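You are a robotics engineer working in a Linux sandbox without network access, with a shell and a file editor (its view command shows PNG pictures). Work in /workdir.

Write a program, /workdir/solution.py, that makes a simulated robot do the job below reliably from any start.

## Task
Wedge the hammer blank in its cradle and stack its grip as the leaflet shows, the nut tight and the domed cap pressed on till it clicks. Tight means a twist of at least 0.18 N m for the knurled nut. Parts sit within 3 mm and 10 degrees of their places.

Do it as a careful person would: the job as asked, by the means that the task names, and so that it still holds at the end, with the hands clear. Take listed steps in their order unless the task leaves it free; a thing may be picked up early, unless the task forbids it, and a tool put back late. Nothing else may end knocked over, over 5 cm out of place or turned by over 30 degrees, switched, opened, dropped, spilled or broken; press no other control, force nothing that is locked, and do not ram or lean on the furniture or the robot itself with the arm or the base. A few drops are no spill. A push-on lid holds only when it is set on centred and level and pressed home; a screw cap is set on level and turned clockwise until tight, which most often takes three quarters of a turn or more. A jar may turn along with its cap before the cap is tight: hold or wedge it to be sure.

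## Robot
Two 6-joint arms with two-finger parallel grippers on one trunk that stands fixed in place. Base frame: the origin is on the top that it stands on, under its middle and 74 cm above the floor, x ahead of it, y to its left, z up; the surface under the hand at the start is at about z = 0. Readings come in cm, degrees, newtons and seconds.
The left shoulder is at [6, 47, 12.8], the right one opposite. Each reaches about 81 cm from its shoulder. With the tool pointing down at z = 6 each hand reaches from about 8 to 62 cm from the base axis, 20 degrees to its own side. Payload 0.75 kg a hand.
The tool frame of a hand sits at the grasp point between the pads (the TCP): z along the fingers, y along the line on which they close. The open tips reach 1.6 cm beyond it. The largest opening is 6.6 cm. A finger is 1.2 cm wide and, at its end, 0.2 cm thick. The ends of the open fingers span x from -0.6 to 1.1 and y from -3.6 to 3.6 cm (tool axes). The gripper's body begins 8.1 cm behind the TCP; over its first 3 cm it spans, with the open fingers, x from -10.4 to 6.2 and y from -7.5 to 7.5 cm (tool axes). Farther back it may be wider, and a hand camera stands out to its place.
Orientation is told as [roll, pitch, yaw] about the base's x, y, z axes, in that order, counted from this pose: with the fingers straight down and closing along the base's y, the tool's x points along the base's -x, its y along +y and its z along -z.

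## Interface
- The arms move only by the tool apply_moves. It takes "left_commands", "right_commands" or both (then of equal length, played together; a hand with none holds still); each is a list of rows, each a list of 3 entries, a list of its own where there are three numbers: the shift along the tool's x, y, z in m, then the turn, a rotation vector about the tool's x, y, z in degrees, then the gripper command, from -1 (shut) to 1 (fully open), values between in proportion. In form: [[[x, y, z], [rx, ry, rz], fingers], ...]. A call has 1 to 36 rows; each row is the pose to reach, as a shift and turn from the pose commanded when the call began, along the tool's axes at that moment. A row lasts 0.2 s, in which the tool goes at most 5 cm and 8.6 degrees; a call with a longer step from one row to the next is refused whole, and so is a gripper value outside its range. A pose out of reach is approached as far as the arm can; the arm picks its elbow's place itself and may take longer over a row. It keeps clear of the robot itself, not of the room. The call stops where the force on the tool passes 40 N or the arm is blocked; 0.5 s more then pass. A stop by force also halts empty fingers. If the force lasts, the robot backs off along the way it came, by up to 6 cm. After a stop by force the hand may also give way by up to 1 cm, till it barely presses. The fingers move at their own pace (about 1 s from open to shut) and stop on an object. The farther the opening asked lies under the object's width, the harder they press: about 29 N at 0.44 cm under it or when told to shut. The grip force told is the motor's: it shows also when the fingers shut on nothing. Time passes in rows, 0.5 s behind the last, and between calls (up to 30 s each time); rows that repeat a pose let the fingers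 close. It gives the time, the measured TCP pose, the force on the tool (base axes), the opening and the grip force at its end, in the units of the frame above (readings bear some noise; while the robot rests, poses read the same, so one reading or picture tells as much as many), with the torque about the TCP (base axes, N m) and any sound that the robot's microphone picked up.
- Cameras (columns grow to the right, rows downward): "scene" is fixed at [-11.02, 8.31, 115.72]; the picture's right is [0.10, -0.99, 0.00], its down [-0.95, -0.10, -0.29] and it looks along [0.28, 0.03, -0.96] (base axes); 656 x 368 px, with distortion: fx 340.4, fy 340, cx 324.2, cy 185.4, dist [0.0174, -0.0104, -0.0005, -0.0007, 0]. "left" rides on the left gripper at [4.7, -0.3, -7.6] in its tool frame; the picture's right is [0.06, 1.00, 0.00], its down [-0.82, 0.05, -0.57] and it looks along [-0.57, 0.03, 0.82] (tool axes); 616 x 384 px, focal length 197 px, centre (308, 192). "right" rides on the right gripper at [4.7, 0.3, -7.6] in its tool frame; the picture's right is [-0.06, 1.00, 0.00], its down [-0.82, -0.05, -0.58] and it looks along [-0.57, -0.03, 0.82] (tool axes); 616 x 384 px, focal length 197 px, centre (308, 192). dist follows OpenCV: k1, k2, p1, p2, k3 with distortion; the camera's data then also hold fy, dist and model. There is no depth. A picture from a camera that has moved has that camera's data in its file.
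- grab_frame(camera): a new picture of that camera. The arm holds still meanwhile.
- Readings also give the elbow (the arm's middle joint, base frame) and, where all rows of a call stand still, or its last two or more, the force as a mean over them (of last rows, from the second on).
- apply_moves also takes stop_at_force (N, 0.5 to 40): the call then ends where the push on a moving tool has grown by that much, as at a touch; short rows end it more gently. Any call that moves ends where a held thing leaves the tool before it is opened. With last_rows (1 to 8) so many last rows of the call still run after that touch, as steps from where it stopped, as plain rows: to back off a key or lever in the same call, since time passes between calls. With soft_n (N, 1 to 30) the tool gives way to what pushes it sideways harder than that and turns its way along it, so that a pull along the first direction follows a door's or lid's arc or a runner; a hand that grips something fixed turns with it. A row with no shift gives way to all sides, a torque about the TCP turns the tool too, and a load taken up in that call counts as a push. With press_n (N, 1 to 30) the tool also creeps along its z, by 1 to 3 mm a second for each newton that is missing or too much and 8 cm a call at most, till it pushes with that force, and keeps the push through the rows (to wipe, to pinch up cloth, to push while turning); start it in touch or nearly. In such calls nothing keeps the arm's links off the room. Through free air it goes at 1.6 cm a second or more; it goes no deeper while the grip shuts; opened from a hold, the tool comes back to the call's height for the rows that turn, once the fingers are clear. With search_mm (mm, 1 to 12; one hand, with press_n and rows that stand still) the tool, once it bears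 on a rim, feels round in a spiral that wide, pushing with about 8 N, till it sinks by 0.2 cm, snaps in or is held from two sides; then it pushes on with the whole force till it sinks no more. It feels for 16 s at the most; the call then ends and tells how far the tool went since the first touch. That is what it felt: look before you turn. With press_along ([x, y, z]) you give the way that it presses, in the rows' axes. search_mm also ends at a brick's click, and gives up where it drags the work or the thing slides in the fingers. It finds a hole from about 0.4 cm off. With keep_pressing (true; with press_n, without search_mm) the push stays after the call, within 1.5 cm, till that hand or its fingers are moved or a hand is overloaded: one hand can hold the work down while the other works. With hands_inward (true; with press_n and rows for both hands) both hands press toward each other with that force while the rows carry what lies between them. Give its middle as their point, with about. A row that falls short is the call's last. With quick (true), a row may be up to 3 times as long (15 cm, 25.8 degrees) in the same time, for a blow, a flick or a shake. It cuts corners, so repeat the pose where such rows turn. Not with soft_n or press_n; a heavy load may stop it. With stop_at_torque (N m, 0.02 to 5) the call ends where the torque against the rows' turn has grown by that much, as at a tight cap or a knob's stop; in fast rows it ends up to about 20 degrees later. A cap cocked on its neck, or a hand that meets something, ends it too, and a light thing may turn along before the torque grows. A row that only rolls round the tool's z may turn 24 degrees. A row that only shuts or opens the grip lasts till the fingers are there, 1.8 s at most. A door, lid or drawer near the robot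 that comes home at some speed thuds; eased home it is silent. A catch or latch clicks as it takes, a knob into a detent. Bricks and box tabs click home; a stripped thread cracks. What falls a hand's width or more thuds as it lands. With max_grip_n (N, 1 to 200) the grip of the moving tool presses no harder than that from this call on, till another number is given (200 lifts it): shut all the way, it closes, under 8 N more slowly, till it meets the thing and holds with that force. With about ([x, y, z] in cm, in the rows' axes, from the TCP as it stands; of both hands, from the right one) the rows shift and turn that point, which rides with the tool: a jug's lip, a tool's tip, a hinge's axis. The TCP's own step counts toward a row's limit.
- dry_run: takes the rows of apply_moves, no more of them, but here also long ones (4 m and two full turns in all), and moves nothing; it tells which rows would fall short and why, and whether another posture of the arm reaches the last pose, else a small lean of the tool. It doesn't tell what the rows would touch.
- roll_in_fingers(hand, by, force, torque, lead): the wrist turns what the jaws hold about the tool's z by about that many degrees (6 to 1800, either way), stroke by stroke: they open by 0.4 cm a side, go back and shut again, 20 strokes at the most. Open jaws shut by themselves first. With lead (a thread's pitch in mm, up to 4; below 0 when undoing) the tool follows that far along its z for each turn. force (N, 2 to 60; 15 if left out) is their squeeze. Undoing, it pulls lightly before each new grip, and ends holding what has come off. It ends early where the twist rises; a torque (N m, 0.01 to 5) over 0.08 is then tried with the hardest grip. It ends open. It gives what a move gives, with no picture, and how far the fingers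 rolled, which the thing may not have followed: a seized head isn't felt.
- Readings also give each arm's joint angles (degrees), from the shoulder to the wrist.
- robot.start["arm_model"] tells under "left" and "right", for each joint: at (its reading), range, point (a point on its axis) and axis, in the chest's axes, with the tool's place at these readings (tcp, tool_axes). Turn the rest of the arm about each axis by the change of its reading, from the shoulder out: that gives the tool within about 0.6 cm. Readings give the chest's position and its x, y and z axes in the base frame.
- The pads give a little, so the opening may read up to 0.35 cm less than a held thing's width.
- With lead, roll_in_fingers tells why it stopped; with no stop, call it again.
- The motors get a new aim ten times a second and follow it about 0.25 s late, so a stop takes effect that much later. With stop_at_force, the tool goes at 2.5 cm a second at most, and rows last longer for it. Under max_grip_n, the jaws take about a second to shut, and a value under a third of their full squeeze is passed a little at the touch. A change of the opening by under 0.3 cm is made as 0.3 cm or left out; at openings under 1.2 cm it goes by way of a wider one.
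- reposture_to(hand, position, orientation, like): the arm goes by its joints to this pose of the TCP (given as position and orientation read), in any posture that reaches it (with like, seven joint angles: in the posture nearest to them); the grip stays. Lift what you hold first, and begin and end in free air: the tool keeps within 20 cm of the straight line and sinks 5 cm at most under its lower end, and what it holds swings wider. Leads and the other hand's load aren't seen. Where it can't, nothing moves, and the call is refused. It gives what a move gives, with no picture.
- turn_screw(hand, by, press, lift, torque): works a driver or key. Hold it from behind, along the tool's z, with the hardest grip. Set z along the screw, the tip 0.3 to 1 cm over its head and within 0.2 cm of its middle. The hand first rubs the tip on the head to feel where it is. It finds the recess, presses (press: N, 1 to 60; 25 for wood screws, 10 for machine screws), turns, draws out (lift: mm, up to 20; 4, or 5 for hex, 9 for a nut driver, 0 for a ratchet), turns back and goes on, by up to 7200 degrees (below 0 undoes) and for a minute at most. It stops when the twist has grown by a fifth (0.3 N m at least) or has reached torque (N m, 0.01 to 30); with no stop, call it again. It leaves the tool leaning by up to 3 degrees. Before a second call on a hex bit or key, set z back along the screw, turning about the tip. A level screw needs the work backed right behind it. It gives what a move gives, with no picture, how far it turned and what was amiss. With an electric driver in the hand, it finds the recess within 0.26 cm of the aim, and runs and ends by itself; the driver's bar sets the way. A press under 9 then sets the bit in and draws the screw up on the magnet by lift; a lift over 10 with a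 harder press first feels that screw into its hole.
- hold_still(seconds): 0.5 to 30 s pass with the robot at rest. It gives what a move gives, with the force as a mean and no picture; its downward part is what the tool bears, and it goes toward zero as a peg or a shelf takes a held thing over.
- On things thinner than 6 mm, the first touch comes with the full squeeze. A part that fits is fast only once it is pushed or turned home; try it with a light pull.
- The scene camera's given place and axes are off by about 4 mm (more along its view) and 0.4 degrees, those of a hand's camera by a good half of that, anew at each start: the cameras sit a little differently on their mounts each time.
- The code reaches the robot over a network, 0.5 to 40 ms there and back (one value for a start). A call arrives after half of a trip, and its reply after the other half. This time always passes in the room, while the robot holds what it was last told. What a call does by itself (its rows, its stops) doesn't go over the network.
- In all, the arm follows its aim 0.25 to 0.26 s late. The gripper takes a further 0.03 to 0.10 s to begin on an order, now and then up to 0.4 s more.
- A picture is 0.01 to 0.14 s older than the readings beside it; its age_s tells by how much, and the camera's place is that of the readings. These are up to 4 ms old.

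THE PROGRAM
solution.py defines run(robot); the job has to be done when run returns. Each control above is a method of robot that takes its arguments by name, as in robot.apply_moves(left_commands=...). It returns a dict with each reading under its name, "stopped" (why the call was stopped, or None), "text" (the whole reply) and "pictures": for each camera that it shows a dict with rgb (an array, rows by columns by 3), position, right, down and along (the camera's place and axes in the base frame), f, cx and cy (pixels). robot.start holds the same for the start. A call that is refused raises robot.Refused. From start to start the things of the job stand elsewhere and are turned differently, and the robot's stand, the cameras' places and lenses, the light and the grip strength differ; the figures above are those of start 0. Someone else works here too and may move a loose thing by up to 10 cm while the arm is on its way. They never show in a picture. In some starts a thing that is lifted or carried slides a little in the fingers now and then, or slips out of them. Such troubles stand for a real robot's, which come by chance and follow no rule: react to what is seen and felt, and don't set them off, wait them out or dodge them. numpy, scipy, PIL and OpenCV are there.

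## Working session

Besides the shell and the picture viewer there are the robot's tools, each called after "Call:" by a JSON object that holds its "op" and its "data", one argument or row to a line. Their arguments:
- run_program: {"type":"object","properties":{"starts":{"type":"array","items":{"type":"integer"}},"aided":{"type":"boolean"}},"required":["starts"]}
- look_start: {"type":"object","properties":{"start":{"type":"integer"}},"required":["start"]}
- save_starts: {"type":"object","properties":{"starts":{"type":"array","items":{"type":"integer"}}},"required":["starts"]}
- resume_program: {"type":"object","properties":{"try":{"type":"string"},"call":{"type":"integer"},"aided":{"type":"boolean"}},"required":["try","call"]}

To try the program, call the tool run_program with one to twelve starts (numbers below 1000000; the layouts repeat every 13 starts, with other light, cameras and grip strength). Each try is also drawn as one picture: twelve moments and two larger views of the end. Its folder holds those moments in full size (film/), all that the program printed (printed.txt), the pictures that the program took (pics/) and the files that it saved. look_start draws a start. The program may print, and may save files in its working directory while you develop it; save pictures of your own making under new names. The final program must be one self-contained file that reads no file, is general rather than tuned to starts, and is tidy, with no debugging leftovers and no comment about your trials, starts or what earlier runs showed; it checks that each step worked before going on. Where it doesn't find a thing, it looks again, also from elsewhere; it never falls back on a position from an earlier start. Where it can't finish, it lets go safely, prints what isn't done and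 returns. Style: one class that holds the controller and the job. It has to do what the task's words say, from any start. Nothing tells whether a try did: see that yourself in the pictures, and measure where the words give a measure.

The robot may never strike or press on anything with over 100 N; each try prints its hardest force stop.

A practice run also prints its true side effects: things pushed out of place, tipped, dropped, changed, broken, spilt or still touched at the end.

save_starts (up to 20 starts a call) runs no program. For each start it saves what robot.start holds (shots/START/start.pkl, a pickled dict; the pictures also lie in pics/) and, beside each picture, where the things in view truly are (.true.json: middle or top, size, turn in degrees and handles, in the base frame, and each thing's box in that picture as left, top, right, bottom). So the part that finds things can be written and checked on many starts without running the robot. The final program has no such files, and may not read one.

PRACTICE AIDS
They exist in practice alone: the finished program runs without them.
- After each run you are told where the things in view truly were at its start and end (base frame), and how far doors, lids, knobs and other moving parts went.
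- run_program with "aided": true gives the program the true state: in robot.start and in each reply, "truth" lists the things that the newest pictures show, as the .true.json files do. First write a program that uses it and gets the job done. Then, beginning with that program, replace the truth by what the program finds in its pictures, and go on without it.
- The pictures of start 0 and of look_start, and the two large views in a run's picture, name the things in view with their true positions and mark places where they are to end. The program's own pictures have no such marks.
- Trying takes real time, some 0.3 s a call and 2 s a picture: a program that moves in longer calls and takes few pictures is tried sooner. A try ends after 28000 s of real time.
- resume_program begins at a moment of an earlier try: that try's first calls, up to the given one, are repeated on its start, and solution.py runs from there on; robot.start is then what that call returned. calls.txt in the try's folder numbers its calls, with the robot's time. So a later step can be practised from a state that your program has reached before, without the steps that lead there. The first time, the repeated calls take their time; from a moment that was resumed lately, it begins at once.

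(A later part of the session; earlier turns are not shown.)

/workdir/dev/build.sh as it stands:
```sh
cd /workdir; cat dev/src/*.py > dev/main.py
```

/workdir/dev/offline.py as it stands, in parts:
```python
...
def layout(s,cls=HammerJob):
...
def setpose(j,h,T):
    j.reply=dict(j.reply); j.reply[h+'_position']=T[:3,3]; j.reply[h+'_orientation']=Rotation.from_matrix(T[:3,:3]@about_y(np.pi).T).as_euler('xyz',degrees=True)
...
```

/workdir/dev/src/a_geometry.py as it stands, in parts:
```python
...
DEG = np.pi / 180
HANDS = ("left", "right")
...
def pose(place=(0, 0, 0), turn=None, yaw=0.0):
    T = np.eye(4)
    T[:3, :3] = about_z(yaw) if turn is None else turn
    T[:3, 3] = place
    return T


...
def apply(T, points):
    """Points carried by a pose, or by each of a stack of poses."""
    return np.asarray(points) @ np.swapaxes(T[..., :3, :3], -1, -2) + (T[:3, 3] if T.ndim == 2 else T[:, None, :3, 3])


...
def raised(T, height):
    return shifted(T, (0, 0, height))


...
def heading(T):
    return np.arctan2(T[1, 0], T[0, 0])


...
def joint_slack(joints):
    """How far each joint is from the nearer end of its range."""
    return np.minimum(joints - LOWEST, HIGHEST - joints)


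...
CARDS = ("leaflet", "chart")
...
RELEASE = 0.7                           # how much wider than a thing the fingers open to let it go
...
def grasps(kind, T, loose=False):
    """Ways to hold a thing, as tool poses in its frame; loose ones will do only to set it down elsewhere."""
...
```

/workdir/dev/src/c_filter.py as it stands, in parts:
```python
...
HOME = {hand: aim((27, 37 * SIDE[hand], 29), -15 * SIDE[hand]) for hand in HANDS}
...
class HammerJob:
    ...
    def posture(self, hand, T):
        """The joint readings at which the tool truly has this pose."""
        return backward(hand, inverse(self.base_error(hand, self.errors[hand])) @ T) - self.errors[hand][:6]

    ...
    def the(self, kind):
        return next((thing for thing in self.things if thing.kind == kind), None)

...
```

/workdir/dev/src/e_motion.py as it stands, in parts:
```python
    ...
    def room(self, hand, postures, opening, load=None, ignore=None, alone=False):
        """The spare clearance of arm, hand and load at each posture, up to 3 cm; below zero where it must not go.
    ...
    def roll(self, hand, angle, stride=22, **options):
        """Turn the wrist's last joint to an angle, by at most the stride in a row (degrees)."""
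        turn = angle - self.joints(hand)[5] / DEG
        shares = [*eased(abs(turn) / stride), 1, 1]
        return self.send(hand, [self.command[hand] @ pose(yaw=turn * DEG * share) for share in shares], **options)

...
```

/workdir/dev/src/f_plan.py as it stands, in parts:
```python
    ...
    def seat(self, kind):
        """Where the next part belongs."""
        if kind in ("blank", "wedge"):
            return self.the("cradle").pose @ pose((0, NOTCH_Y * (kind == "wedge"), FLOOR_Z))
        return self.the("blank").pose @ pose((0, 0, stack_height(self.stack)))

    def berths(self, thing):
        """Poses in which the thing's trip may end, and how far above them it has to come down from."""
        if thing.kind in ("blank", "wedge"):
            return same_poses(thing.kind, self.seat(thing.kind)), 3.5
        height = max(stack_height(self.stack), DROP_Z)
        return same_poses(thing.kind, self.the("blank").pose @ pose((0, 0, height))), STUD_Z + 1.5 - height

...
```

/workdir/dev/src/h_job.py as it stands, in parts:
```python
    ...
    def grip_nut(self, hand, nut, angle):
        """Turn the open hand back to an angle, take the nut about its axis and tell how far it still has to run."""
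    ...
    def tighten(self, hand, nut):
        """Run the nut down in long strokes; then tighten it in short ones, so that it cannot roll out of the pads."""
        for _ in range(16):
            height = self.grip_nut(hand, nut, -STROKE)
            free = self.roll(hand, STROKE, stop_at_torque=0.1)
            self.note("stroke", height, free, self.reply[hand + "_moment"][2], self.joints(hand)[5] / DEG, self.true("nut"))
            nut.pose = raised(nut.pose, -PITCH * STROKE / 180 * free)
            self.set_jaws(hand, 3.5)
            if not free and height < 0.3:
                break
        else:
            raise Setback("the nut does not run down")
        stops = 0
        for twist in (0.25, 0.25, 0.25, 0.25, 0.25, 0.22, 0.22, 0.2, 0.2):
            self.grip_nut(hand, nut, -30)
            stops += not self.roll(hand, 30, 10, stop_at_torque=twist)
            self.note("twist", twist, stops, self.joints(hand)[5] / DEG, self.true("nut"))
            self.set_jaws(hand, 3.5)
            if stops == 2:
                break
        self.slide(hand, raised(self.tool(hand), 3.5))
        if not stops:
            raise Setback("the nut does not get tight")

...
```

```bash
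cd /workdir; grep -e steps -e stroke runs/026_start0/notes.txt
```

```text
552 919s steps 44.00 3:0.08/3.51 6:0.09/3.51 9:0.10/3.51[44] 12:0.10/3.51 15:0.10/3.51 18:0.11/3.51[44]
561 924s steps 44.00 -2:-0.07/3.51 -5:-0.12/3.51 -8:-0.09/3.51[44] -11:-0.09/3.51 -14:-0.12/3.51 -17:-0.10/3.51[44]
595 947s steps 44.00 2:0.39/2.57 6:0.16/2.54 9:0.20/2.50[44] 11:0.24/2.50 14:0.30/2.50 17:0.34/2.50[43] 21:0.10/2.42 24:-0.01/2.34 27:0.10/2.26[44] 30:0.10/2.22 32:0.15/2.18 36:0.07/2.11[48] 39:-0.04/1.79 42:-0.02/1.72 45:0.34/1.72[48] 47:0.34/1.72 50:0.35/1.72 54:0.36/1.72[40] 56:0.42/1.72 59:0.42/1.72 62:0.42/1.72[31]
629 969s steps 32.00 2:0.35/2.54 5:0.44/2.54 8:0.46/2.54[27] 11:0.42/2.54 14:0.45/2.54 17:0.45/2.54[19] 20:0.50/2.54 23:0.49/2.54 26:0.46/2.54[12] 29:0.42/2.57 32:0.42/2.57 35:0.35/2.57[11] 38:0.18/2.54 41:0.20/2.50 44:0.28/2.50[11] 47:0.31/2.50 50:0.34/2.50 53:0.25/2.42[11] 57:0.00/2.30 60:0.07/2.22 63:0.18/2.22[11]
637 979s stroke .3 True 12.00 11.00 29.93 0.06
645 990s stroke .3 True 11.00 10.00 30.12 0.00
653 1000s stroke .3 True 10.00 10.00 29.76 0.03
661 1009s stroke .3 True 10.00 10.00 30.17 0.00
695 1031s steps 10.00 2:0.43/2.57 5:0.36/2.57 8:0.31/2.57[8] 11:0.31/2.57 14:0.25/2.57 17:0.25/2.57[8] 21:0.18/2.54 23:0.25/2.54 26:0.35/2.54[8] 29:0.49/2.54 32:0.46/2.54 35:0.43/2.57[6] 38:0.41/2.57 42:0.18/2.57 44:0.18/2.54[6] 47:0.22/2.50 50:0.27/2.50 53:0.33/2.50[5] 56:0.37/2.50 59:0.24/2.42 63:0.03/2.30[6]
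741 1059s steps 6.00 -2:-0.22/2.54 -5:-0.34/2.54 -7:-0.38/2.54[7] -11:-0.45/2.54 -13:-0.43/2.54 -17:-0.45/2.54[15] -20:-0.40/2.54 -23:-0.42/2.54 -26:-0.39/2.54[24] -29:-0.39/2.54 -32:-0.35/2.54 -35:-0.39/2.54[33] -38:-0.36/2.54 -41:-0.37/2.54 -44:-0.35/2.54[42] -47:-0.34/2.54 -50:-0.37/2.54 -53:-0.31/2.54[51] -56:-0.31/2.54 -59:-0.31/2.54 -62:-0.34/2.54[60] -65:-0.32/2.54 -68:-0.28/2.54 -71:-0.32/2.54[69] -74:-0.33/2.54 -77:-0.28/2.54 -80:-0.28/2.54[78] -83:-0.25/2.54 -86:-0.24/2.54 -89:-0.25/2.54[87]
```

```bash
cd /workdir; python - <<'E'
def sub(path, old, new, count=1):
    s=open(path).read(); assert old in s, (path, old[:60]); open(path,'w').write(s.replace(old,new,count))
H='dev/src/h_job.py'
sub(H,'''        for twist in (0.25, 0.25, 0.25, 0.25, 0.25, 0.22, 0.22, 0.2, 0.2):
            self.grip_nut(hand, nut, -30)
            stops += not self.roll(hand, 30, 10, stop_at_torque=twist)
''','''        for twist in (0.23, 0.23, 0.23, 0.23, 0.21, 0.21, 0.2, 0.2):
            self.grip_nut(hand, nut, -20)
            stops += not self.roll(hand, 20, 8, stop_at_torque=twist)
''')
E
sh dev/build.sh; cat > tmp/t42.py <<'E'
import sys;sys.path.insert(0,'dev')
from offline import *
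for s in map(int,sys.argv[1:]):
    j=layout(s)
    for h in HANDS: setpose(j,h,HOME[h])
    b=j.the('blank'); b.pose=j.seat('blank'); b.placed=True; w=j.the('wedge')
    print(s,'cradle',j.the('cradle').pose[:2,3],[(c.kind,c.pose[:2,3],round(heading(c.pose)/DEG)) for c in j.things if c.kind in CARDS])
    res=[]
    for h,berth in product(HANDS,j.berths(w)[0]):
        for g in grasps('wedge',berth):
            P=np.array([j.posture(h,raised(berth@g.pose,z)) for z in np.linspace(0,3.5,4)]); sl=joint_slack(P).min()/DEG
            if sl<0: continue
            r=j.room(h,P,g.width+RELEASE,ignore=w,alone=True)
            if r.min()>-1.2:
                lim=[t.kind for t in j.things if t is not w and j.room(h,P,g.width+RELEASE,ignore=w,alone=True).min()<(lambda T:(j.things.remove(t),j.room(h,P,g.width+RELEASE,ignore=w,alone=True).min(),j.things.append(t))[1])(0)-1e-6] if 0 else []
                for t in list(j.things):
                    if t is w: continue
                    j.things.remove(t); r2=j.room(h,P,g.width+RELEASE,ignore=w,alone=True); j.things.append(t)
                    if r2.min()>r.min()+1e-6: lim.append(t.kind)
                res.append((r.min(),h[0],round(heading(berth)/DEG),'w%.1f'%g.width,'x%.1f'%apply(g.pose,(0,0,1.1))[0],round(np.degrees(np.arccos(-g.pose[2,2]))),(berth@g.pose)[:2,2],'slack %.0f'%sl,r,lim))
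    for r in sorted(res,key=lambda r:-r[0])[:7]: print('   ',*r[1:])
E
python tmp/t42.py 6 10 1
```

```text
6 cradle [18.4 -3.2] [('leaflet', array([32.8, 11.8]), -6), ('chart', array([ 35.2, -24.3]), -13)]
    r 90 w1.6 x-1.5 60 [0.   0.87] slack 15 [0.03 0.   0.15 0.43] ['blank']
    l -90 w1.6 x-1.5 60 [ 0.   -0.87] slack 14 [0.03 0.   0.15 0.43] ['blank']
    l 90 w1.6 x1.5 55 [-0.   -0.82] slack 9 [ 0.01 -0.03  0.17  0.41] ['blank']
    l 90 w1.6 x1.5 45 [-0.   -0.71] slack 5 [-0.   -0.03  0.13  0.37] ['blank']
    r -90 w1.6 x1.5 50 [-0.    0.77] slack 10 [-0.   -0.03  0.16  0.38] ['blank']
    r -90 w1.6 x1.5 45 [-0.    0.71] slack 7 [-0.   -0.03  0.13  0.37] ['blank']
    l 90 w1.6 x1.5 50 [-0.   -0.77] slack 6 [-0.   -0.03  0.16  0.38] ['blank']
10 cradle [18.8 -2.6] [('leaflet', array([30.4, 13.4]), 1), ('chart', array([ 30.9, -21.4]), -3)]
    r 90 w1.6 x-1.5 60 [0.   0.87] slack 16 [0.03 0.   0.15 0.43] ['blank']
    l -90 w1.6 x-1.5 60 [ 0.   -0.87] slack 15 [0.03 0.   0.15 0.43] ['blank']
    r -90 w1.6 x1.5 50 [-0.    0.77] slack 10 [-0.   -0.03  0.16  0.38] ['blank']
    l 90 w1.6 x1.5 45 [-0.   -0.71] slack 6 [-0.   -0.03  0.13  0.37] ['blank']
    r -90 w1.6 x1.5 55 [-0.    0.82] slack 14 [ 0.01 -0.03  0.17  0.41] ['blank']
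    r -90 w1.6 x1.5 45 [-0.    0.71] slack 8 [-0.   -0.03  0.13  0.37] ['blank']
    l 90 w1.6 x1.5 50 [-0.   -0.77] slack 7 [-0.   -0.03  0.16  0.38] ['blank']
1 cradle [17.2 -1.6] [('leaflet', array([39.1,  7.6]), 1), ('chart', array([ 32.5, -31. ]), 4)]
    r -90 w3.6 x0.0 40 [-0.64  0.  ] slack 23 [0.76 1.1  1.01 1.27] ['cradle']
    l -90 w3.6 x0.0 40 [-0.64  0.  ] slack 17 [0.76 1.1  1.01 1.27] ['cradle']
    r 90 w3.6 x0.0 60 [-0.87  0.  ] slack 11 [0.76 0.91 1.   1.31] ['cradle']
    l 90 w3.6 x0.0 60 [-0.87  0.  ] slack 6 [0.76 0.91 1.   1.31] ['cradle']
    l -90 w3.6 x0.0 45 [-0.71 -0.  ] slack 15 [0.75 1.1  1.   1.3 ] ['cradle']
    r -90 w3.6 x0.0 45 [-0.71 -0.  ] slack 20 [0.75 1.1  1.   1.3 ] ['cradle']
    l -90 w3.6 x0.0 55 [-0.82  0.  ] slack 9 [0.75 1.09 0.99 1.36] ['cradle']
```

```bash
cd /workdir && ls -la dev dev/src && wc -l dev/src/*.py && cat dev/build.sh dev/mk.sh dev/full.py
```

```text
dev:
total 248
drwxr-xr-x 3 agent agent  4096 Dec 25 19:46 .
drwxr-xr-x 8 agent agent  4096 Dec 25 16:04 ..
-rw-r--r-- 1 agent agent  2937 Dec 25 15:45 ba.py
-rw-r--r-- 1 agent agent  3177 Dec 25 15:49 base.py
-rw-r--r-- 1 agent agent    44 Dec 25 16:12 build.sh
-rw-r--r-- 1 agent agent  2819 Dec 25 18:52 devbase.py
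-rw-r--r-- 1 agent agent  1193 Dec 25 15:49 e1.py
-rw-r--r-- 1 agent agent  1395 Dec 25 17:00 e10.py
-rw-r--r-- 1 agent agent  1757 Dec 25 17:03 e11.py
-rw-r--r-- 1 agent agent  1048 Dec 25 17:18 e12.py
-rw-r--r-- 1 agent agent  1352 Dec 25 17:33 e13.py
-rw-r--r-- 1 agent agent   622 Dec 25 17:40 e14.py
-rw-r--r-- 1 agent agent   962 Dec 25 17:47 e15.py
-rw-r--r-- 1 agent agent  1766 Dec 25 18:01 e16.py
-rw-r--r-- 1 agent agent   126 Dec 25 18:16 e17.py
-rw-r--r-- 1 agent agent  1456 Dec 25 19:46 e18.py
-rw-r--r-- 1 agent agent  3477 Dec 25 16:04 e2.py
-rw-r--r-- 1 agent agent  1553 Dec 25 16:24 e3.py
-rw-r--r-- 1 agent agent   305 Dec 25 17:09 e4.py
-rw-r--r-- 1 agent agent  1009 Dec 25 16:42 e5.py
-rw-r--r-- 1 agent agent  2184 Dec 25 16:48 e6.py
-rw-r--r-- 1 agent agent   603 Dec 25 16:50 e7.py
-rw-r--r-- 1 agent agent  1420 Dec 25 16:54 e8.py
-rw-r--r-- 1 agent agent  1107 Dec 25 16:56 e9.py
-rw-r--r-- 1 agent agent   252 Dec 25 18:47 full.py
-rw-r--r-- 1 agent agent  6119 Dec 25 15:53 geo.py
-rw-r--r-- 1 agent agent  1321 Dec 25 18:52 harness.py
-rw-r--r-- 1 agent agent   975 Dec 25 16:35 jt.py
-rw-r--r-- 1 agent agent  1190 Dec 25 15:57 kin.py
-rw-r--r-- 1 agent agent   546 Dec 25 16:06 logs.py
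-rw-r--r-- 1 agent agent 87353 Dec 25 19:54 main.py
-rw-r--r-- 1 agent agent   364 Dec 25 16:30 mk.sh
-rw-r--r-- 1 agent agent   699 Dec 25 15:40 mont.py
-rw-r--r-- 1 agent agent  1951 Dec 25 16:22 offline.py
-rw-r--r-- 1 agent agent  1367 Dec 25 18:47 pics.py
drwxr-xr-x 2 agent agent  4096 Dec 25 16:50 src
-rw-r--r-- 1 agent agent   834 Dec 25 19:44 state.py
-rw-r--r-- 1 agent agent  1210 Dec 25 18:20 surv.py
-rw-r--r-- 1 agent agent  1397 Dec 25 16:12 viz.py
-rw-r--r-- 1 agent agent  2598 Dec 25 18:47 zoom.py

dev/src:
total 112
drwxr-xr-x 2 agent agent  4096 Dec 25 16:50 .
drwxr-xr-x 3 agent agent  4096 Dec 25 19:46 ..
-rw-r--r-- 1 agent agent 16151 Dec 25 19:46 a_geometry.py
-rw-r--r-- 1 agent agent  6567 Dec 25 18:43 b_pictures.py
-rw-r--r-- 1 agent agent 14154 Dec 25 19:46 c_filter.py
-rw-r--r-- 1 agent agent 12695 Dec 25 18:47 d_finding.py
-rw-r--r-- 1 agent agent 13029 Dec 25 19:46 e_motion.py
-rw-r--r-- 1 agent agent  5881 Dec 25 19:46 f_plan.py
-rw-r--r-- 1 agent agent  4772 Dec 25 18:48 g_handle.py
-rw-r--r-- 1 agent agent 14104 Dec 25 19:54 h_job.py
  349 dev/src/a_geometry.py
  117 dev/src/b_pictures.py
  276 dev/src/c_filter.py
  206 dev/src/d_finding.py
  222 dev/src/e_motion.py
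   89 dev/src/f_plan.py
   94 dev/src/g_handle.py
  289 dev/src/h_job.py
 1642 total
cd /workdir; cat dev/src/*.py > dev/main.py
# usage: sh dev/mk.sh experiment.py [checkpoint.pkl]
cd /workdir; sh dev/build.sh
( cat dev/main.py; python -c "
import sys,zlib,base64
print('\nCHECKPOINT=%r'%(base64.b64encode(zlib.compress(open(sys.argv[1],'rb').read())).decode() if len(sys.argv)>1 else None))" $2; cat dev/devbase.py $1 dev/harness.py ) > solution.py
python -c "import solution" && echo built
class Dev(DevBase):
    def main(s):
        if CHECKPOINT:
            survey=s.survey; eh=s.empty_hand
            def once(): s.survey=survey
            s.survey=once
        s.run()
        s.note('END',s.todo); s.robot.grab_frame(camera='scene')
```

```bash
cd /workdir && cat dev/src/a_geometry.py dev/src/b_pictures.py
```

```text
"""Wedge the hammer blank in its cradle, stack its grip, tighten the nut and press the cap on.

Lengths are in cm and angles in radians unless said otherwise; poses are 4 x 4 matrices.
Every picture refines one Kalman filter that holds the errors of both arms and the poses of the things.
"""
from functools import cache
from itertools import product
from types import SimpleNamespace

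import cv2
import numpy as np
from scipy.optimize import linear_sum_assignment
from scipy.sparse.csgraph import dijkstra
from scipy.spatial.transform import Rotation

DEG = np.pi / 180
HANDS = ("left", "right")
SIDE = {"left": 1, "right": -1}


# ---------------------------------------------------------------- poses

def pose(place=(0, 0, 0), turn=None, yaw=0.0):
    T = np.eye(4)
    T[:3, :3] = about_z(yaw) if turn is None else turn
    T[:3, 3] = place
    return T


def about_z(angle):
    c, s, o = np.cos(angle), np.sin(angle), np.zeros(np.shape(angle))
    return np.stack([c, -s, o, s, c, o, o, o, o + 1], -1).reshape(o.shape + (3, 3))


def about_y(angle):
    c, s, o = np.cos(angle), np.sin(angle), np.zeros(np.shape(angle))
    return np.stack([c, o, s, o, o + 1, o, -s, o, c], -1).reshape(o.shape + (3, 3))


def inverse(T):
    return pose(-T[:3, :3].T @ T[:3, 3], T[:3, :3].T)


def apply(T, points):
    """Points carried by a pose, or by each of a stack of poses."""
    return np.asarray(points) @ np.swapaxes(T[..., :3, :3], -1, -2) + (T[:3, 3] if T.ndim == 2 else T[:, None, :3, 3])


def nudge(x):
    """The pose of a shift and a rotation vector."""
    return pose(x[:3], cv2.Rodrigues(np.array(x[3:], float))[0])


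def offset(A, B):
    """The shift and rotation vector that lead from pose A to pose B, in the axes of A."""
    T = inverse(A) @ B
    return np.r_[T[:3, 3], Rotation.from_matrix(T[:3, :3]).as_rotvec()]


def carried_over(T):
    """The matrix that turns a small nudge of a frame into that of a pose which rides with it."""
    back = T[:3, :3].T
    return np.block([[back, back @ np.cross(T[:3, 3], np.eye(3))], [np.zeros((3, 3)), back]])


def shifted(T, shift):
    return pose(T[:3, 3] + shift, T[:3, :3])


def raised(T, height):
    return shifted(T, (0, 0, height))


def between(A, B, share):
    step = offset(A, B)
    return A @ nudge(step * share)


def heading(T):
    return np.arctan2(T[1, 0], T[0, 0])


def aim(place, yaw, tilt=0.0):
    """A tool pose: fingers down and tilted toward yaw, the camera behind them (degrees)."""
    return pose(place, about_z(yaw * DEG) @ about_y(np.pi - tilt * DEG))


# ---------------------------------------------------------------- arms

SHOULDER = {hand: np.array([6, 47 * SIDE[hand], 12.8]) for hand in HANDS}
UPPER_ARM, ELBOW_CRANK, FOREARM, WRIST_TO_TCP = 30.0, 5.95, 30.0, 20.0
LOWEST, HIGHEST = np.array([[-150, -70, 24, -160, 12, -168], [150, 66, 159, 160, 120, 168]]) * DEG
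SAG = np.array([0, -0.63, -0.55, 0, 0, 0]) * DEG                    # how far a joint's aim leads it at rest,
PLAY = np.array([0.32, 0.37, 0.55, 0.19, 0.18, 0.41]) * DEG         # and how much farther before it moves


def joint_slack(joints):
    """How far each joint is from the nearer end of its range."""
    return np.minimum(joints - LOWEST, HIGHEST - joints)


def forward(hand, joints):
    """Tool pose and the corners of the arm (crank, elbow, wrist) for one posture or a stack of them."""
    q = np.moveaxis(np.asarray(joints), -1, 0)
    R = about_z(q[0]) @ about_y(q[1])
    crank = SHOULDER[hand] + UPPER_ARM * R[..., 2]
    elbow = crank + ELBOW_CRANK * R[..., 0]
    R = R @ about_y(q[2])
    wrist = elbow + FOREARM * R[..., 2]
    R = R @ about_z(q[3]) @ about_y(q[4]) @ about_z(q[5])
    T = np.zeros(R.shape[:-2] + (4, 4))
    T[..., :3, :3], T[..., :3, 3], T[..., 3, 3] = R, wrist + WRIST_TO_TCP * R[..., 2], 1
    return T, (crank, elbow, wrist)


def backward(hand, T):
    """The elbow-up posture that reaches a tool pose; a pose out of reach gives a straight elbow."""
    x, y, z = T[:3, 3] - WRIST_TO_TCP * T[:3, 2] - SHOULDER[hand]
    upper, crank = np.hypot(UPPER_ARM, ELBOW_CRANK), np.arctan2(ELBOW_CRANK, UPPER_ARM)
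    bend = np.arccos(np.clip((x * x + y * y + z * z - upper ** 2 - FOREARM ** 2) / (2 * upper * FOREARM), -1, 1))
    waist = np.arctan2(y, x)
    shoulder = np.arctan2(np.hypot(x, y), z) - np.arctan2(FOREARM * np.sin(bend), upper + FOREARM * np.cos(bend)) - crank
    M = (about_z(waist) @ about_y(shoulder + bend + crank)).T @ T[:3, :3]
    return np.array([waist, shoulder, bend + crank, np.arctan2(M[1, 2], M[0, 2]),
                     np.arccos(np.clip(M[2, 2], -1, 1)), np.arctan2(M[2, 1], -M[2, 0])])


# ---------------------------------------------------------------- shapes

def box(x0, x1, y0, y1, z):
    return np.array([[x1, y0, z], [x1, y1, z], [x0, y1, z], [x0, y0, z]], float)


def rectangle(length, width, z):
    return box(-length / 2, length / 2, -width / 2, width / 2, z)


def bevelled(length, width, bevel, z):
    a, b = length / 2, width / 2
    half = np.array([[a, bevel - b], [a, b - bevel], [a - bevel, b], [bevel - a, b]])
    return np.c_[np.r_[half, -half], np.full(8, z)]


def oval(length, width, z, corners=32):
    t = np.arange(corners) * 2 * np.pi / corners
    return np.c_[length / 2 * np.cos(t), width / 2 * np.sin(t), np.full(corners, z)]


def solid(low, high, smooth=False, hide=""):
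    """The convex body between two outlines.

    An edge is its two ends, the normals of its two faces, and whether it shows only as a silhouette;
    hide names the edges that never show: those of the low or the high outline, or the side ones.
    """
    low2, high2 = np.roll(low, -1, 0), np.roll(high, -1, 0)
    end = np.cross(low[1] - low[0], low[2] - low[1])
    normals = np.r_[np.cross(low2 + high2 - low - high, high + high2 - low - low2), [end, end]]
    on_face, corners = np.r_[low, low[:1], high[:1]], np.r_[low, high]
    normals *= (np.sign(((on_face - corners.mean(0)) * normals).sum(1)) / np.linalg.norm(normals, axis=1))[:, None]
    sides, zero = normals[:-2], np.zeros((len(low), 1))
    edges = {"low": np.c_[low, low2, sides, zero + normals[-2], zero],
             "high": np.c_[high, high2, sides, zero + normals[-1], zero],
             "side": np.c_[low, high, sides, np.roll(sides, 1, 0), zero + smooth]}
    return SimpleNamespace(normals=normals, depths=(normals * on_face).sum(1), corners=corners,
                           frame=np.concatenate(list(edges.values())),
                           edges=[rows for name, rows in edges.items() if name not in hide])


def along_edges(edges, counts):
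    """Evenly spread points on edges, and the direction of the edge at each."""
    index = np.repeat(np.arange(len(edges)), counts)
    share = (np.arange(len(index)) - np.repeat(np.cumsum(counts) - counts, counts) + 0.5) / counts[index]
    step = edges[index, 3:6] - edges[index, :3]
    return edges[index, :3] + step * share[:, None], step


def shape(*solids, lines=(), spacing=0.6):
    """A thing made of convex bodies, with lines on its level faces and a cloud of points for clearance checks."""
    edges = [rows for part in solids for rows in part.edges]
    edges += [np.c_[line[:-1], line[1:], np.tile([0, 0, 1, 0, 0, 1, 0], (len(line) - 1, 1))] for line in lines]
    frame = np.concatenate([part.frame for part in solids])
    counts = np.floor(np.linalg.norm(frame[:, 3:6] - frame[:, :3], axis=1) / spacing).astype(int)
    corners = np.concatenate([part.corners for part in solids])
    cloud = np.r_[corners, along_edges(frame, counts)[0]]
    cloud = cloud[np.sort(np.unique(np.round(cloud / spacing * 1.3), axis=0, return_index=True)[1])]
    middle = (corners.min(0) + corners.max(0)) / 2
    return SimpleNamespace(solids=solids, edges=np.concatenate(edges), corners=corners, cloud=cloud, middle=middle,
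                           size=np.ptp(corners, axis=0), radius=np.linalg.norm(corners - middle, axis=1).max())


def loop(outline):
    return np.r_[outline, outline[:1]]


def disc(kind, z=0.0, hide=""):
    length, width, height = RINGS[kind]
    return solid(oval(length, width, z), oval(length, width, z + height), True, hide)


def ring(kind):
    height = RINGS[kind][2]
    return shape(disc(kind), lines=[loop(oval(0.72, 0.72, height, 16) if kind == "nut" else rectangle(1.2, 0.7, height))])


def stack_height(stack):
    """The height on the blank of the top of a stack of rings."""
    return SHOULDER_Z + sum(RINGS[kind][2] for kind in stack)


def head_section(x, side):
    return bevelled(side, side, 0.4, x)[:, ::-1] + (0, 0, 1.3)


def card(width):
    """A standing card, with its origin in the middle of its front foot and x toward its back."""
    return shape(solid(box(0, 19.3, -width / 2, width / 2, 0), box(9.5, 9.8, -width / 2, width / 2, 26.5)), spacing=1.2)


def cradle():
    """The bolted block, with its origin under the pocket and y toward the wedge's notch."""
    top = RIM_Z
    pocket = [(4.33, -1.38), (4.33, 1.38), (1.88, 1.38), (1.88, 2.95), (-1.88, 2.95), (-1.88, 1.38), (-4.33, 1.38), (-4.33, -1.38)]
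    tab = np.array([[6.18, -1.22, 0.1], [8.43, -1.22, 0.1], [8.43, 1.22, 0.1], [6.18, 1.22, 0.1]])
    strap = solid(rectangle(16.86, 2.44, 0), rectangle(16.86, 2.44, 0.1), hide="low high side")
    return shape(solid(box(-6.18, 6.18, -2.97, 4.58, 0), box(-6.18, 6.18, -2.97, 4.58, top)), strap,
                 lines=[loop(np.c_[pocket, np.full(8, top)]), tab, tab * [-1, 1, 1]])


def blank(stack=()):
    """The blank as it stands on its head, with some rings on its tang."""
    rings = [disc(kind, stack_height(stack[:k]), "low" * (k > 0) + "high" * (kind in stack[k + 1:k + 2])) for k, kind in enumerate(stack)]
    return shape(solid(head_section(-4, 2.6), head_section(4, 2.6), hide="low high"), *rings,
                 *(solid(head_section(4 * end, 2.6), head_section(4.25 * end, 2.2), hide="low") for end in (-1, 1)),
                 solid(rectangle(2.15, 1.38, 2.6), rectangle(1.68, 1.25, 4.05), hide="high"),
                 solid(rectangle(1.68, 1.25, 4.05), rectangle(2.0, 1.25, SHOULDER_Z), hide="low"),
                 solid(bevelled(1.1, 0.6, 0.1, SHOULDER_Z), bevelled(1.1, 0.6, 0.1, TANG_Z), True, hide="high"),
                 solid(bevelled(1.1, 0.6, 0.1, TANG_Z), bevelled(0.6, 0.6, 0.15, TANG_Z + 0.5), True, hide="low high"),
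                 solid(oval(0.6, 0.6, TANG_Z + 0.5, 12), oval(0.6, 0.6, STUD_Z - 0.2, 12), True, hide="low high"),
                 solid(oval(0.6, 0.6, STUD_Z - 0.2, 12), oval(0.4, 0.4, STUD_Z, 12), True, hide="low"))


FLOOR_Z, RIM_Z, NOTCH_Y = 0.8, 2.77, 2.12            # in the cradle: the pocket's floor and rim, the middle of the wedge
SHOULDER_Z, TANG_Z, STUD_Z = 5.5, 15.8, 18.85        # on the blank: the grip's seat, the flat tang's end, the stud's tip
RINGS = {"guard": (4.0, 3.0, 0.8), "horn": (3.2, 2.6, 1.0), "fiber": (3.2, 2.6, 0.8), "leather": (3.45, 2.73, 1.1),
         "bone": (3.6, 2.95, 1.2), "pommel": (4.0, 3.2, 1.0), "nut": (2.64, 2.64, 1.2)}
SHAPES = {
    "cradle": cradle(),
    "blank": blank(),
    "leaflet": card(42),
    "chart": card(20),
    "wedge": shape(solid(rectangle(3.6, 1.4, 0.3), rectangle(3.6, 1.6, 4.6), hide="low"),
                   solid(rectangle(3.36, 1.14, 0), rectangle(3.6, 1.4, 0.3), hide="high side")),
    **{kind: ring(kind) for kind in RINGS},
    "cap": shape(solid(oval(1.6, 1.6, 0, 20), oval(1.6, 1.6, 1.0, 20), True, hide="high"),
                 solid(oval(1.6, 1.6, 1.0, 20), oval(0.68, 0.68, 1.6, 20), True, hide="low")),
}
GRIP = ("guard", "horn", "fiber", "leather", "leather", "bone", "leather", "leather", "fiber", "horn", "pommel")
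SMALL_PARTS = ("wedge", *GRIP, "nut", "cap")
KINDS = tuple(dict.fromkeys(SMALL_PARTS))
ROUND = ("nut", "cap")
CARDS = ("leaflet", "chart")

# The robot's own fixed parts: the camera post between the arms and the foot of each arm.
STAND = [solid(oval(10.6, 10.6, 0, 12), oval(10.6, 10.6, 6.3, 12)), solid(oval(6.8, 6.8, 6.3, 12), oval(6.8, 6.8, 10.8, 12)),
         solid(oval(4.8, 4.8, 10, 8) - (0.5, 0, 0), oval(4.8, 4.8, 30, 8) - (6.9, 0, 0)),
         *(solid(oval(20.4, 20.4, 0, 12) + (*place[:2], 0), oval(20.4, 20.4, 2.5, 12) + (*place[:2], 0)) for place in SHOULDER.values())]

OPEN = 6.6


def fingers(opening):
    """The two fingers in the tool frame."""
    def section(side, x0, x1, y0, y1, z):
        return box(x0, x1, *sorted(side * (opening / 2 + np.array([y0, y1]))), z)
    parts = []
    for side in (-1, 1):
        parts += [solid(section(side, -0.6, 0.6, 0, 0.25, 1.6), section(side, -2.2, 2.3, 0.2, 2.4, -5.6)),
                  solid(section(side, 1.0, 2.5, 0.35, 2.2, -4.2), section(side, -2.2, 3.1, 0.35, 2.5, -5.1)),
                  solid(section(side, -2.2, 3.1, 0.35, 2.5, -5.1), section(side, -2.2, 3.1, 0.35, 2.5, -8.1))]
    return parts


def block(x0, x1, half, z0, z1):
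    return solid(box(x0, x1, -half, half, z0), box(x0, x1, -half, half, z1))


# The gripper behind its fingers: the rail, the housing, the camera and the motor.
BODY = shape(block(-2.5, 3.1, 7.5, -8.1, -11), block(-10.4, 0, 2.3, -8.5, -12.5), block(0, 6.2, 1.5, -7.4, -10.5),
             block(-3.5, 3.5, 3.5, -10.5, -17), spacing=1.3)
FINGER = shape(*fingers(0)[3:], spacing=0.7)


def depth_in(parts, points):
    """How far points lie outside the nearest of some convex bodies; below zero inside."""
    return np.min([(points @ part.normals.T - part.depths).max(-1) for part in parts], axis=0)


def hidden(parts, eye, points, grow=-0.03):
    """Whether convex bodies stand between an eye and each of the points."""
    out = np.zeros(len(points), bool)
    for part in parts:
        near = points @ part.normals.T - part.depths - grow
        far = eye @ part.normals.T - part.depths - grow
        cross = near / np.where(near == far, 1e-9, near - far)
        enters = np.where((near > 0) & (far <= 0), cross, 0).max(1)
        leaves = np.where((near <= 0) & (far > 0), cross, 1).min(1)
        out |= (enters < leaves) & ~((near > 0) & (far > 0)).any(1)
    return out


# ---------------------------------------------------------------- grasps

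DROP_Z = STUD_Z - 7.8                   # as low as the gripper's body lets it bring a ring; it slides the rest
THREAD, PITCH = 0.6, 0.1                # how far the nut runs on its thread, and how far in a turn
STROKE = 155                            # how far the wrist rolls to either side, in degrees
PEEK = np.array([1.8, 0, 0])            # how far beyond the stud a thing waits, so that the camera sees both
RELEASE = 0.7                           # how much wider than a thing the fingers open to let it go


def same_poses(kind, T):
    """The poses that cannot be told from this one."""
    return [T @ pose(yaw=yaw * DEG) for yaw in range(0, 360, 15 if kind in ROUND else 180)]


def grasps(kind, T, loose=False):
    """Ways to hold a thing, as tool poses in its frame; loose ones will do only to set it down elsewhere."""
    size, ways = SHAPES[kind].size, []

    def add(x, z, yaw, tilt, width, strain, rise):
        ways.append(SimpleNamespace(pose=aim((x, 0, z), yaw, tilt) @ pose((0, 0, -1.1)), width=width,
                                    opening=width + 1.6, strain=strain, rise=rise))

    if kind == "blank":
        for tilt in (-15, 0, 15, 30):
            add(0, 13.8, 0, tilt, 0.58, abs(tilt) / 40, 6.5)
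    elif kind == "wedge":
        for tilt in (-55, -50, -45, -40, -30, -15, 0, 15, 30, 40, 45, 50, 55, 60):
            add(0, 3.7, 90, tilt, 3.6, abs(tilt) / 150, 4)
            for x in (0, 1.2, 1.5):
                add(-x * np.sign(tilt), 3.7, 0, tilt, 1.56, abs(tilt) / 150 + x / 10, 4)
    else:
        tilts = (-35, -25, -12, 0, 12, 25, 35) if loose else {"nut": (0,), "cap": (0, 10, 20)}.get(kind, (-20, -10, 0, 10, 20, 30))
        for tilt, yaw in product(tilts, (0, -25, 25, -60, 60, 90) if loose and kind not in ROUND else (0,)):
            z = 0.15 + 0.5 * np.cos(tilt * DEG) + 0.6 * abs(np.sin(tilt * DEG))
            width = np.hypot(size[0] * np.sin(yaw * DEG), size[1] * np.cos(yaw * DEG))
            add(0, z, yaw, tilt, width, abs(tilt - (0 if kind in ROUND else 12)) / 50 + abs(yaw) / 150, 3.5)
    return ways


# ---------------------------------------------------------------- pictures

CELL, MAP_CORNER, MAP_SHAPE = 0.15, np.array([-12.0, -60.0]), (400, 800)     # the bench seen from above: rows x, columns y
MAP_X, MAP_Y = np.indices(MAP_SHAPE, np.float32) * CELL + MAP_CORNER.astype(np.float32)[:, None, None]
ON_BENCH = (MAP_X > -6.5) & (MAP_X < 47) & (abs(MAP_Y) < np.where(MAP_X > 14, 55, np.where(MAP_X > -2, 44, 40)))

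# The tones of each part against those of the bare bench, and the tones that glare gives to any part.
TONES = {"wedge": (0.73, 0.38, 0.25), "guard": (1.0, 0.9, 0.2), "horn": (0.25, 0, -0.55), "fiber": (1.38, 0.04, -0.25),
         "leather": (0.96, 0.43, -0.07), "bone": (0.38, 0.1, 0.8), "pommel": (0.3, 0, 0.55), "nut": (1.0, 0.9, 0.2), "cap": (0.23, 0, 0)}
GLARE = np.array([0.12, -0.05, 0.25])
LEAST_MERIT = 4.0                       # of edges and tones together, for a spot to count as a part


def project(lens, points):
    return points[..., :2] / np.maximum(points[..., 2:], 0.3) * lens[0] + lens[1:]


def pixels(image, where):
    """The image's values at an array of (column, row) places."""
    where = where.astype(np.float32)
    return cv2.remap(image, where[..., 0], where[..., 1], cv2.INTER_LINEAR, borderMode=cv2.BORDER_REPLICATE)


def outline_points(model, seen, lens, step=3.0):
    """Points on the edges of a model that a camera sees, every few pixels, and the edges' directions."""
    eye, edges = inverse(seen)[:3, 3], model.edges
    first, second = (((eye - edges[:, :3]) * edges[:, k:k + 3]).sum(1) for k in (6, 9))
    shows = np.where(edges[:, 12] > 0, first * second < 0, (first > 0) | (second > 0))
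    length = np.linalg.norm(project(lens, apply(seen, edges[:, :3])) - project(lens, apply(seen, edges[:, 3:6])), axis=1)
    points, directions = along_edges(edges, np.where(shows, np.clip(np.round(length / step), 1, 60), 0).astype(int))
    free = ~hidden(model.solids, eye, points) & (apply(seen, points)[:, 2] > 2)
    return points[free], directions[free]


def edge_lines(seen, lens, points, directions):
    """Where edge points lie in the picture, their normals, and how a nudge of the model moves them along these."""
    inside = apply(seen, points)
    where = project(lens, inside)
    tangent = project(lens, inside + 1e-3 * directions @ seen[:3, :3].T) - where
    normal = tangent[:, ::-1] * [1, -1] / (np.linalg.norm(tangent, axis=1, keepdims=True) + 1e-12)
    slope = np.c_[normal, -(normal * inside[:, :2]).sum(1) / inside[:, 2]] * lens[0] / inside[:, 2:] @ seen[:3, :3]
    return where, normal, np.c_[slope, np.cross(points, slope)]


def edge_profiles(view, where, normal, reach):
    """Edge strength along each normal at half-pixel steps; 1 stands for a plain edge."""
    steps = np.arange(-reach - 1, reach + 1.01, 0.5)
    line = where[:, None] + normal[:, None] * steps[:, None]
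    tangent = (normal[:, ::-1] * [1, -1])[:, None]
    colour = sum(pixels(view.smooth, line + k * tangent) for k in (-1.2, 0, 1.2)) / 3
    light = np.linalg.norm(colour[:, 1:-1], axis=2).mean(1, keepdims=True)
    return steps[1:-1], np.linalg.norm(colour[:, 2:] - colour[:, :-2], axis=2) / (2.5 + 0.02 * light)


def nearest_edges(view, where, normal, reach):
    """The distance to the likeliest edge along each normal, and its strength."""
    steps, strength = edge_profiles(view, where, normal, reach)
    peak = (strength[:, 1:-1] >= strength[:, :-2]) & (strength[:, 1:-1] > strength[:, 2:])
    merit = np.sqrt(strength[:, 1:-1]) * peak * np.exp(-0.5 * (steps[1:-1] / (0.8 * reach)) ** 2)
    k, i = merit.argmax(1) + 1, np.arange(len(where))
    a, b, c = strength[i, k - 1], strength[i, k], strength[i, k + 1]
    found = merit.max(1) > 0
    return found * (steps[k] + 0.25 * (a - c) / np.minimum(a - 2 * b + c, -1e-6)), found * b


def tones(rgb):
    """Red against cyan, green against blue and lightness, on log scales: shadows change only the last."""
    image = cv2.GaussianBlur(rgb.astype(np.float32), (0, 0), 0.8)
    r, g, b = np.moveaxis(np.log(np.maximum(image - 0.8 * np.percentile(image[::4, ::4], 1) + 5, 4)), 2, 0)
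    return np.dstack([r - (g + b) / 2, g - b, (r + g + b) / 3]).astype(np.float32)


def tone_merit(kind, tone):
    """How well a tone suits a kind of part, under any amount of glare: 0 at best."""
    glare = np.linspace(0, 1, 11)
    miss = (tone - TONES[kind] - np.outer(glare, GLARE - TONES[kind])) / (0.12, 0.08, 0.22)
    return -1.3 * np.log1p(((miss ** 2).sum(1) + glare * (1 if kind in ("guard", "nut", "bone", "pommel") else 8 * glare)).min())


def spottiness(marks, size):
    """How much a map bulges in its flattest direction, at some size; edges and lines give nothing."""
    scale = size / CELL
    smooth = cv2.GaussianBlur(marks.astype(np.float32), (0, 0), scale)
    xx, yy, xy = (cv2.Sobel(smooth, -1, a, b) / 4 * scale ** 2 for a, b in ((2, 0), (0, 2), (1, 1)))
    return -(xx + yy) / 2 - np.hypot((xx - yy) / 2, xy) - 0.5 * scale * np.hypot(*np.gradient(smooth))


def level(T):
    """The nearest pose that stands upright on the bench."""
    return pose((*T[:2, 3], 0), yaw=heading(T))


def best_of(guesses):
    """Of some pairs of a merit and a pose, the one with the highest merit."""
    return max(guesses, key=lambda guess: guess[0])


def best_rectangle(inside, outside, length, width, allowed, yaws, back=np.inf):
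    """How well and at which pose a rectangle best covers one map, with a rim on another that runs so far back."""
    shrink, rim = 2, 1.2
    inside, outside, allowed = (cv2.resize(m.astype(np.float32), None, fx=1 / shrink, fy=1 / shrink,
                                           interpolation=cv2.INTER_AREA) for m in (inside, outside, allowed))
    half = int(np.hypot(length / 2 + rim, width / 2 + rim) / CELL / shrink) + 1
    x, y = np.mgrid[-half:half + 1, -half:half + 1] * CELL * shrink
    best = (-np.inf, None)
    for yaw in yaws:
        along = x * np.cos(yaw) + y * np.sin(yaw)
        out = np.maximum(abs(along) - length / 2, abs(y * np.cos(yaw) - x * np.sin(yaw)) - width / 2)
        merit = sum(cv2.filter2D(image, -1, (kernel / kernel.sum()).astype(np.float32), borderType=cv2.BORDER_CONSTANT)
                    for image, kernel in ((inside, out < 0), (outside, (out > 0.2) & (out < rim) & (along < back)))) / 2
        merit[allowed < 0.5] = -1
        cell = np.unravel_index(merit.argmax(), merit.shape)
        if merit[cell] > best[0]:
            best = (float(merit[cell]), pose((*(MAP_CORNER + (np.array(cell) * shrink + (shrink - 1) / 2) * CELL), 0), yaw=yaw))
    return best
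```

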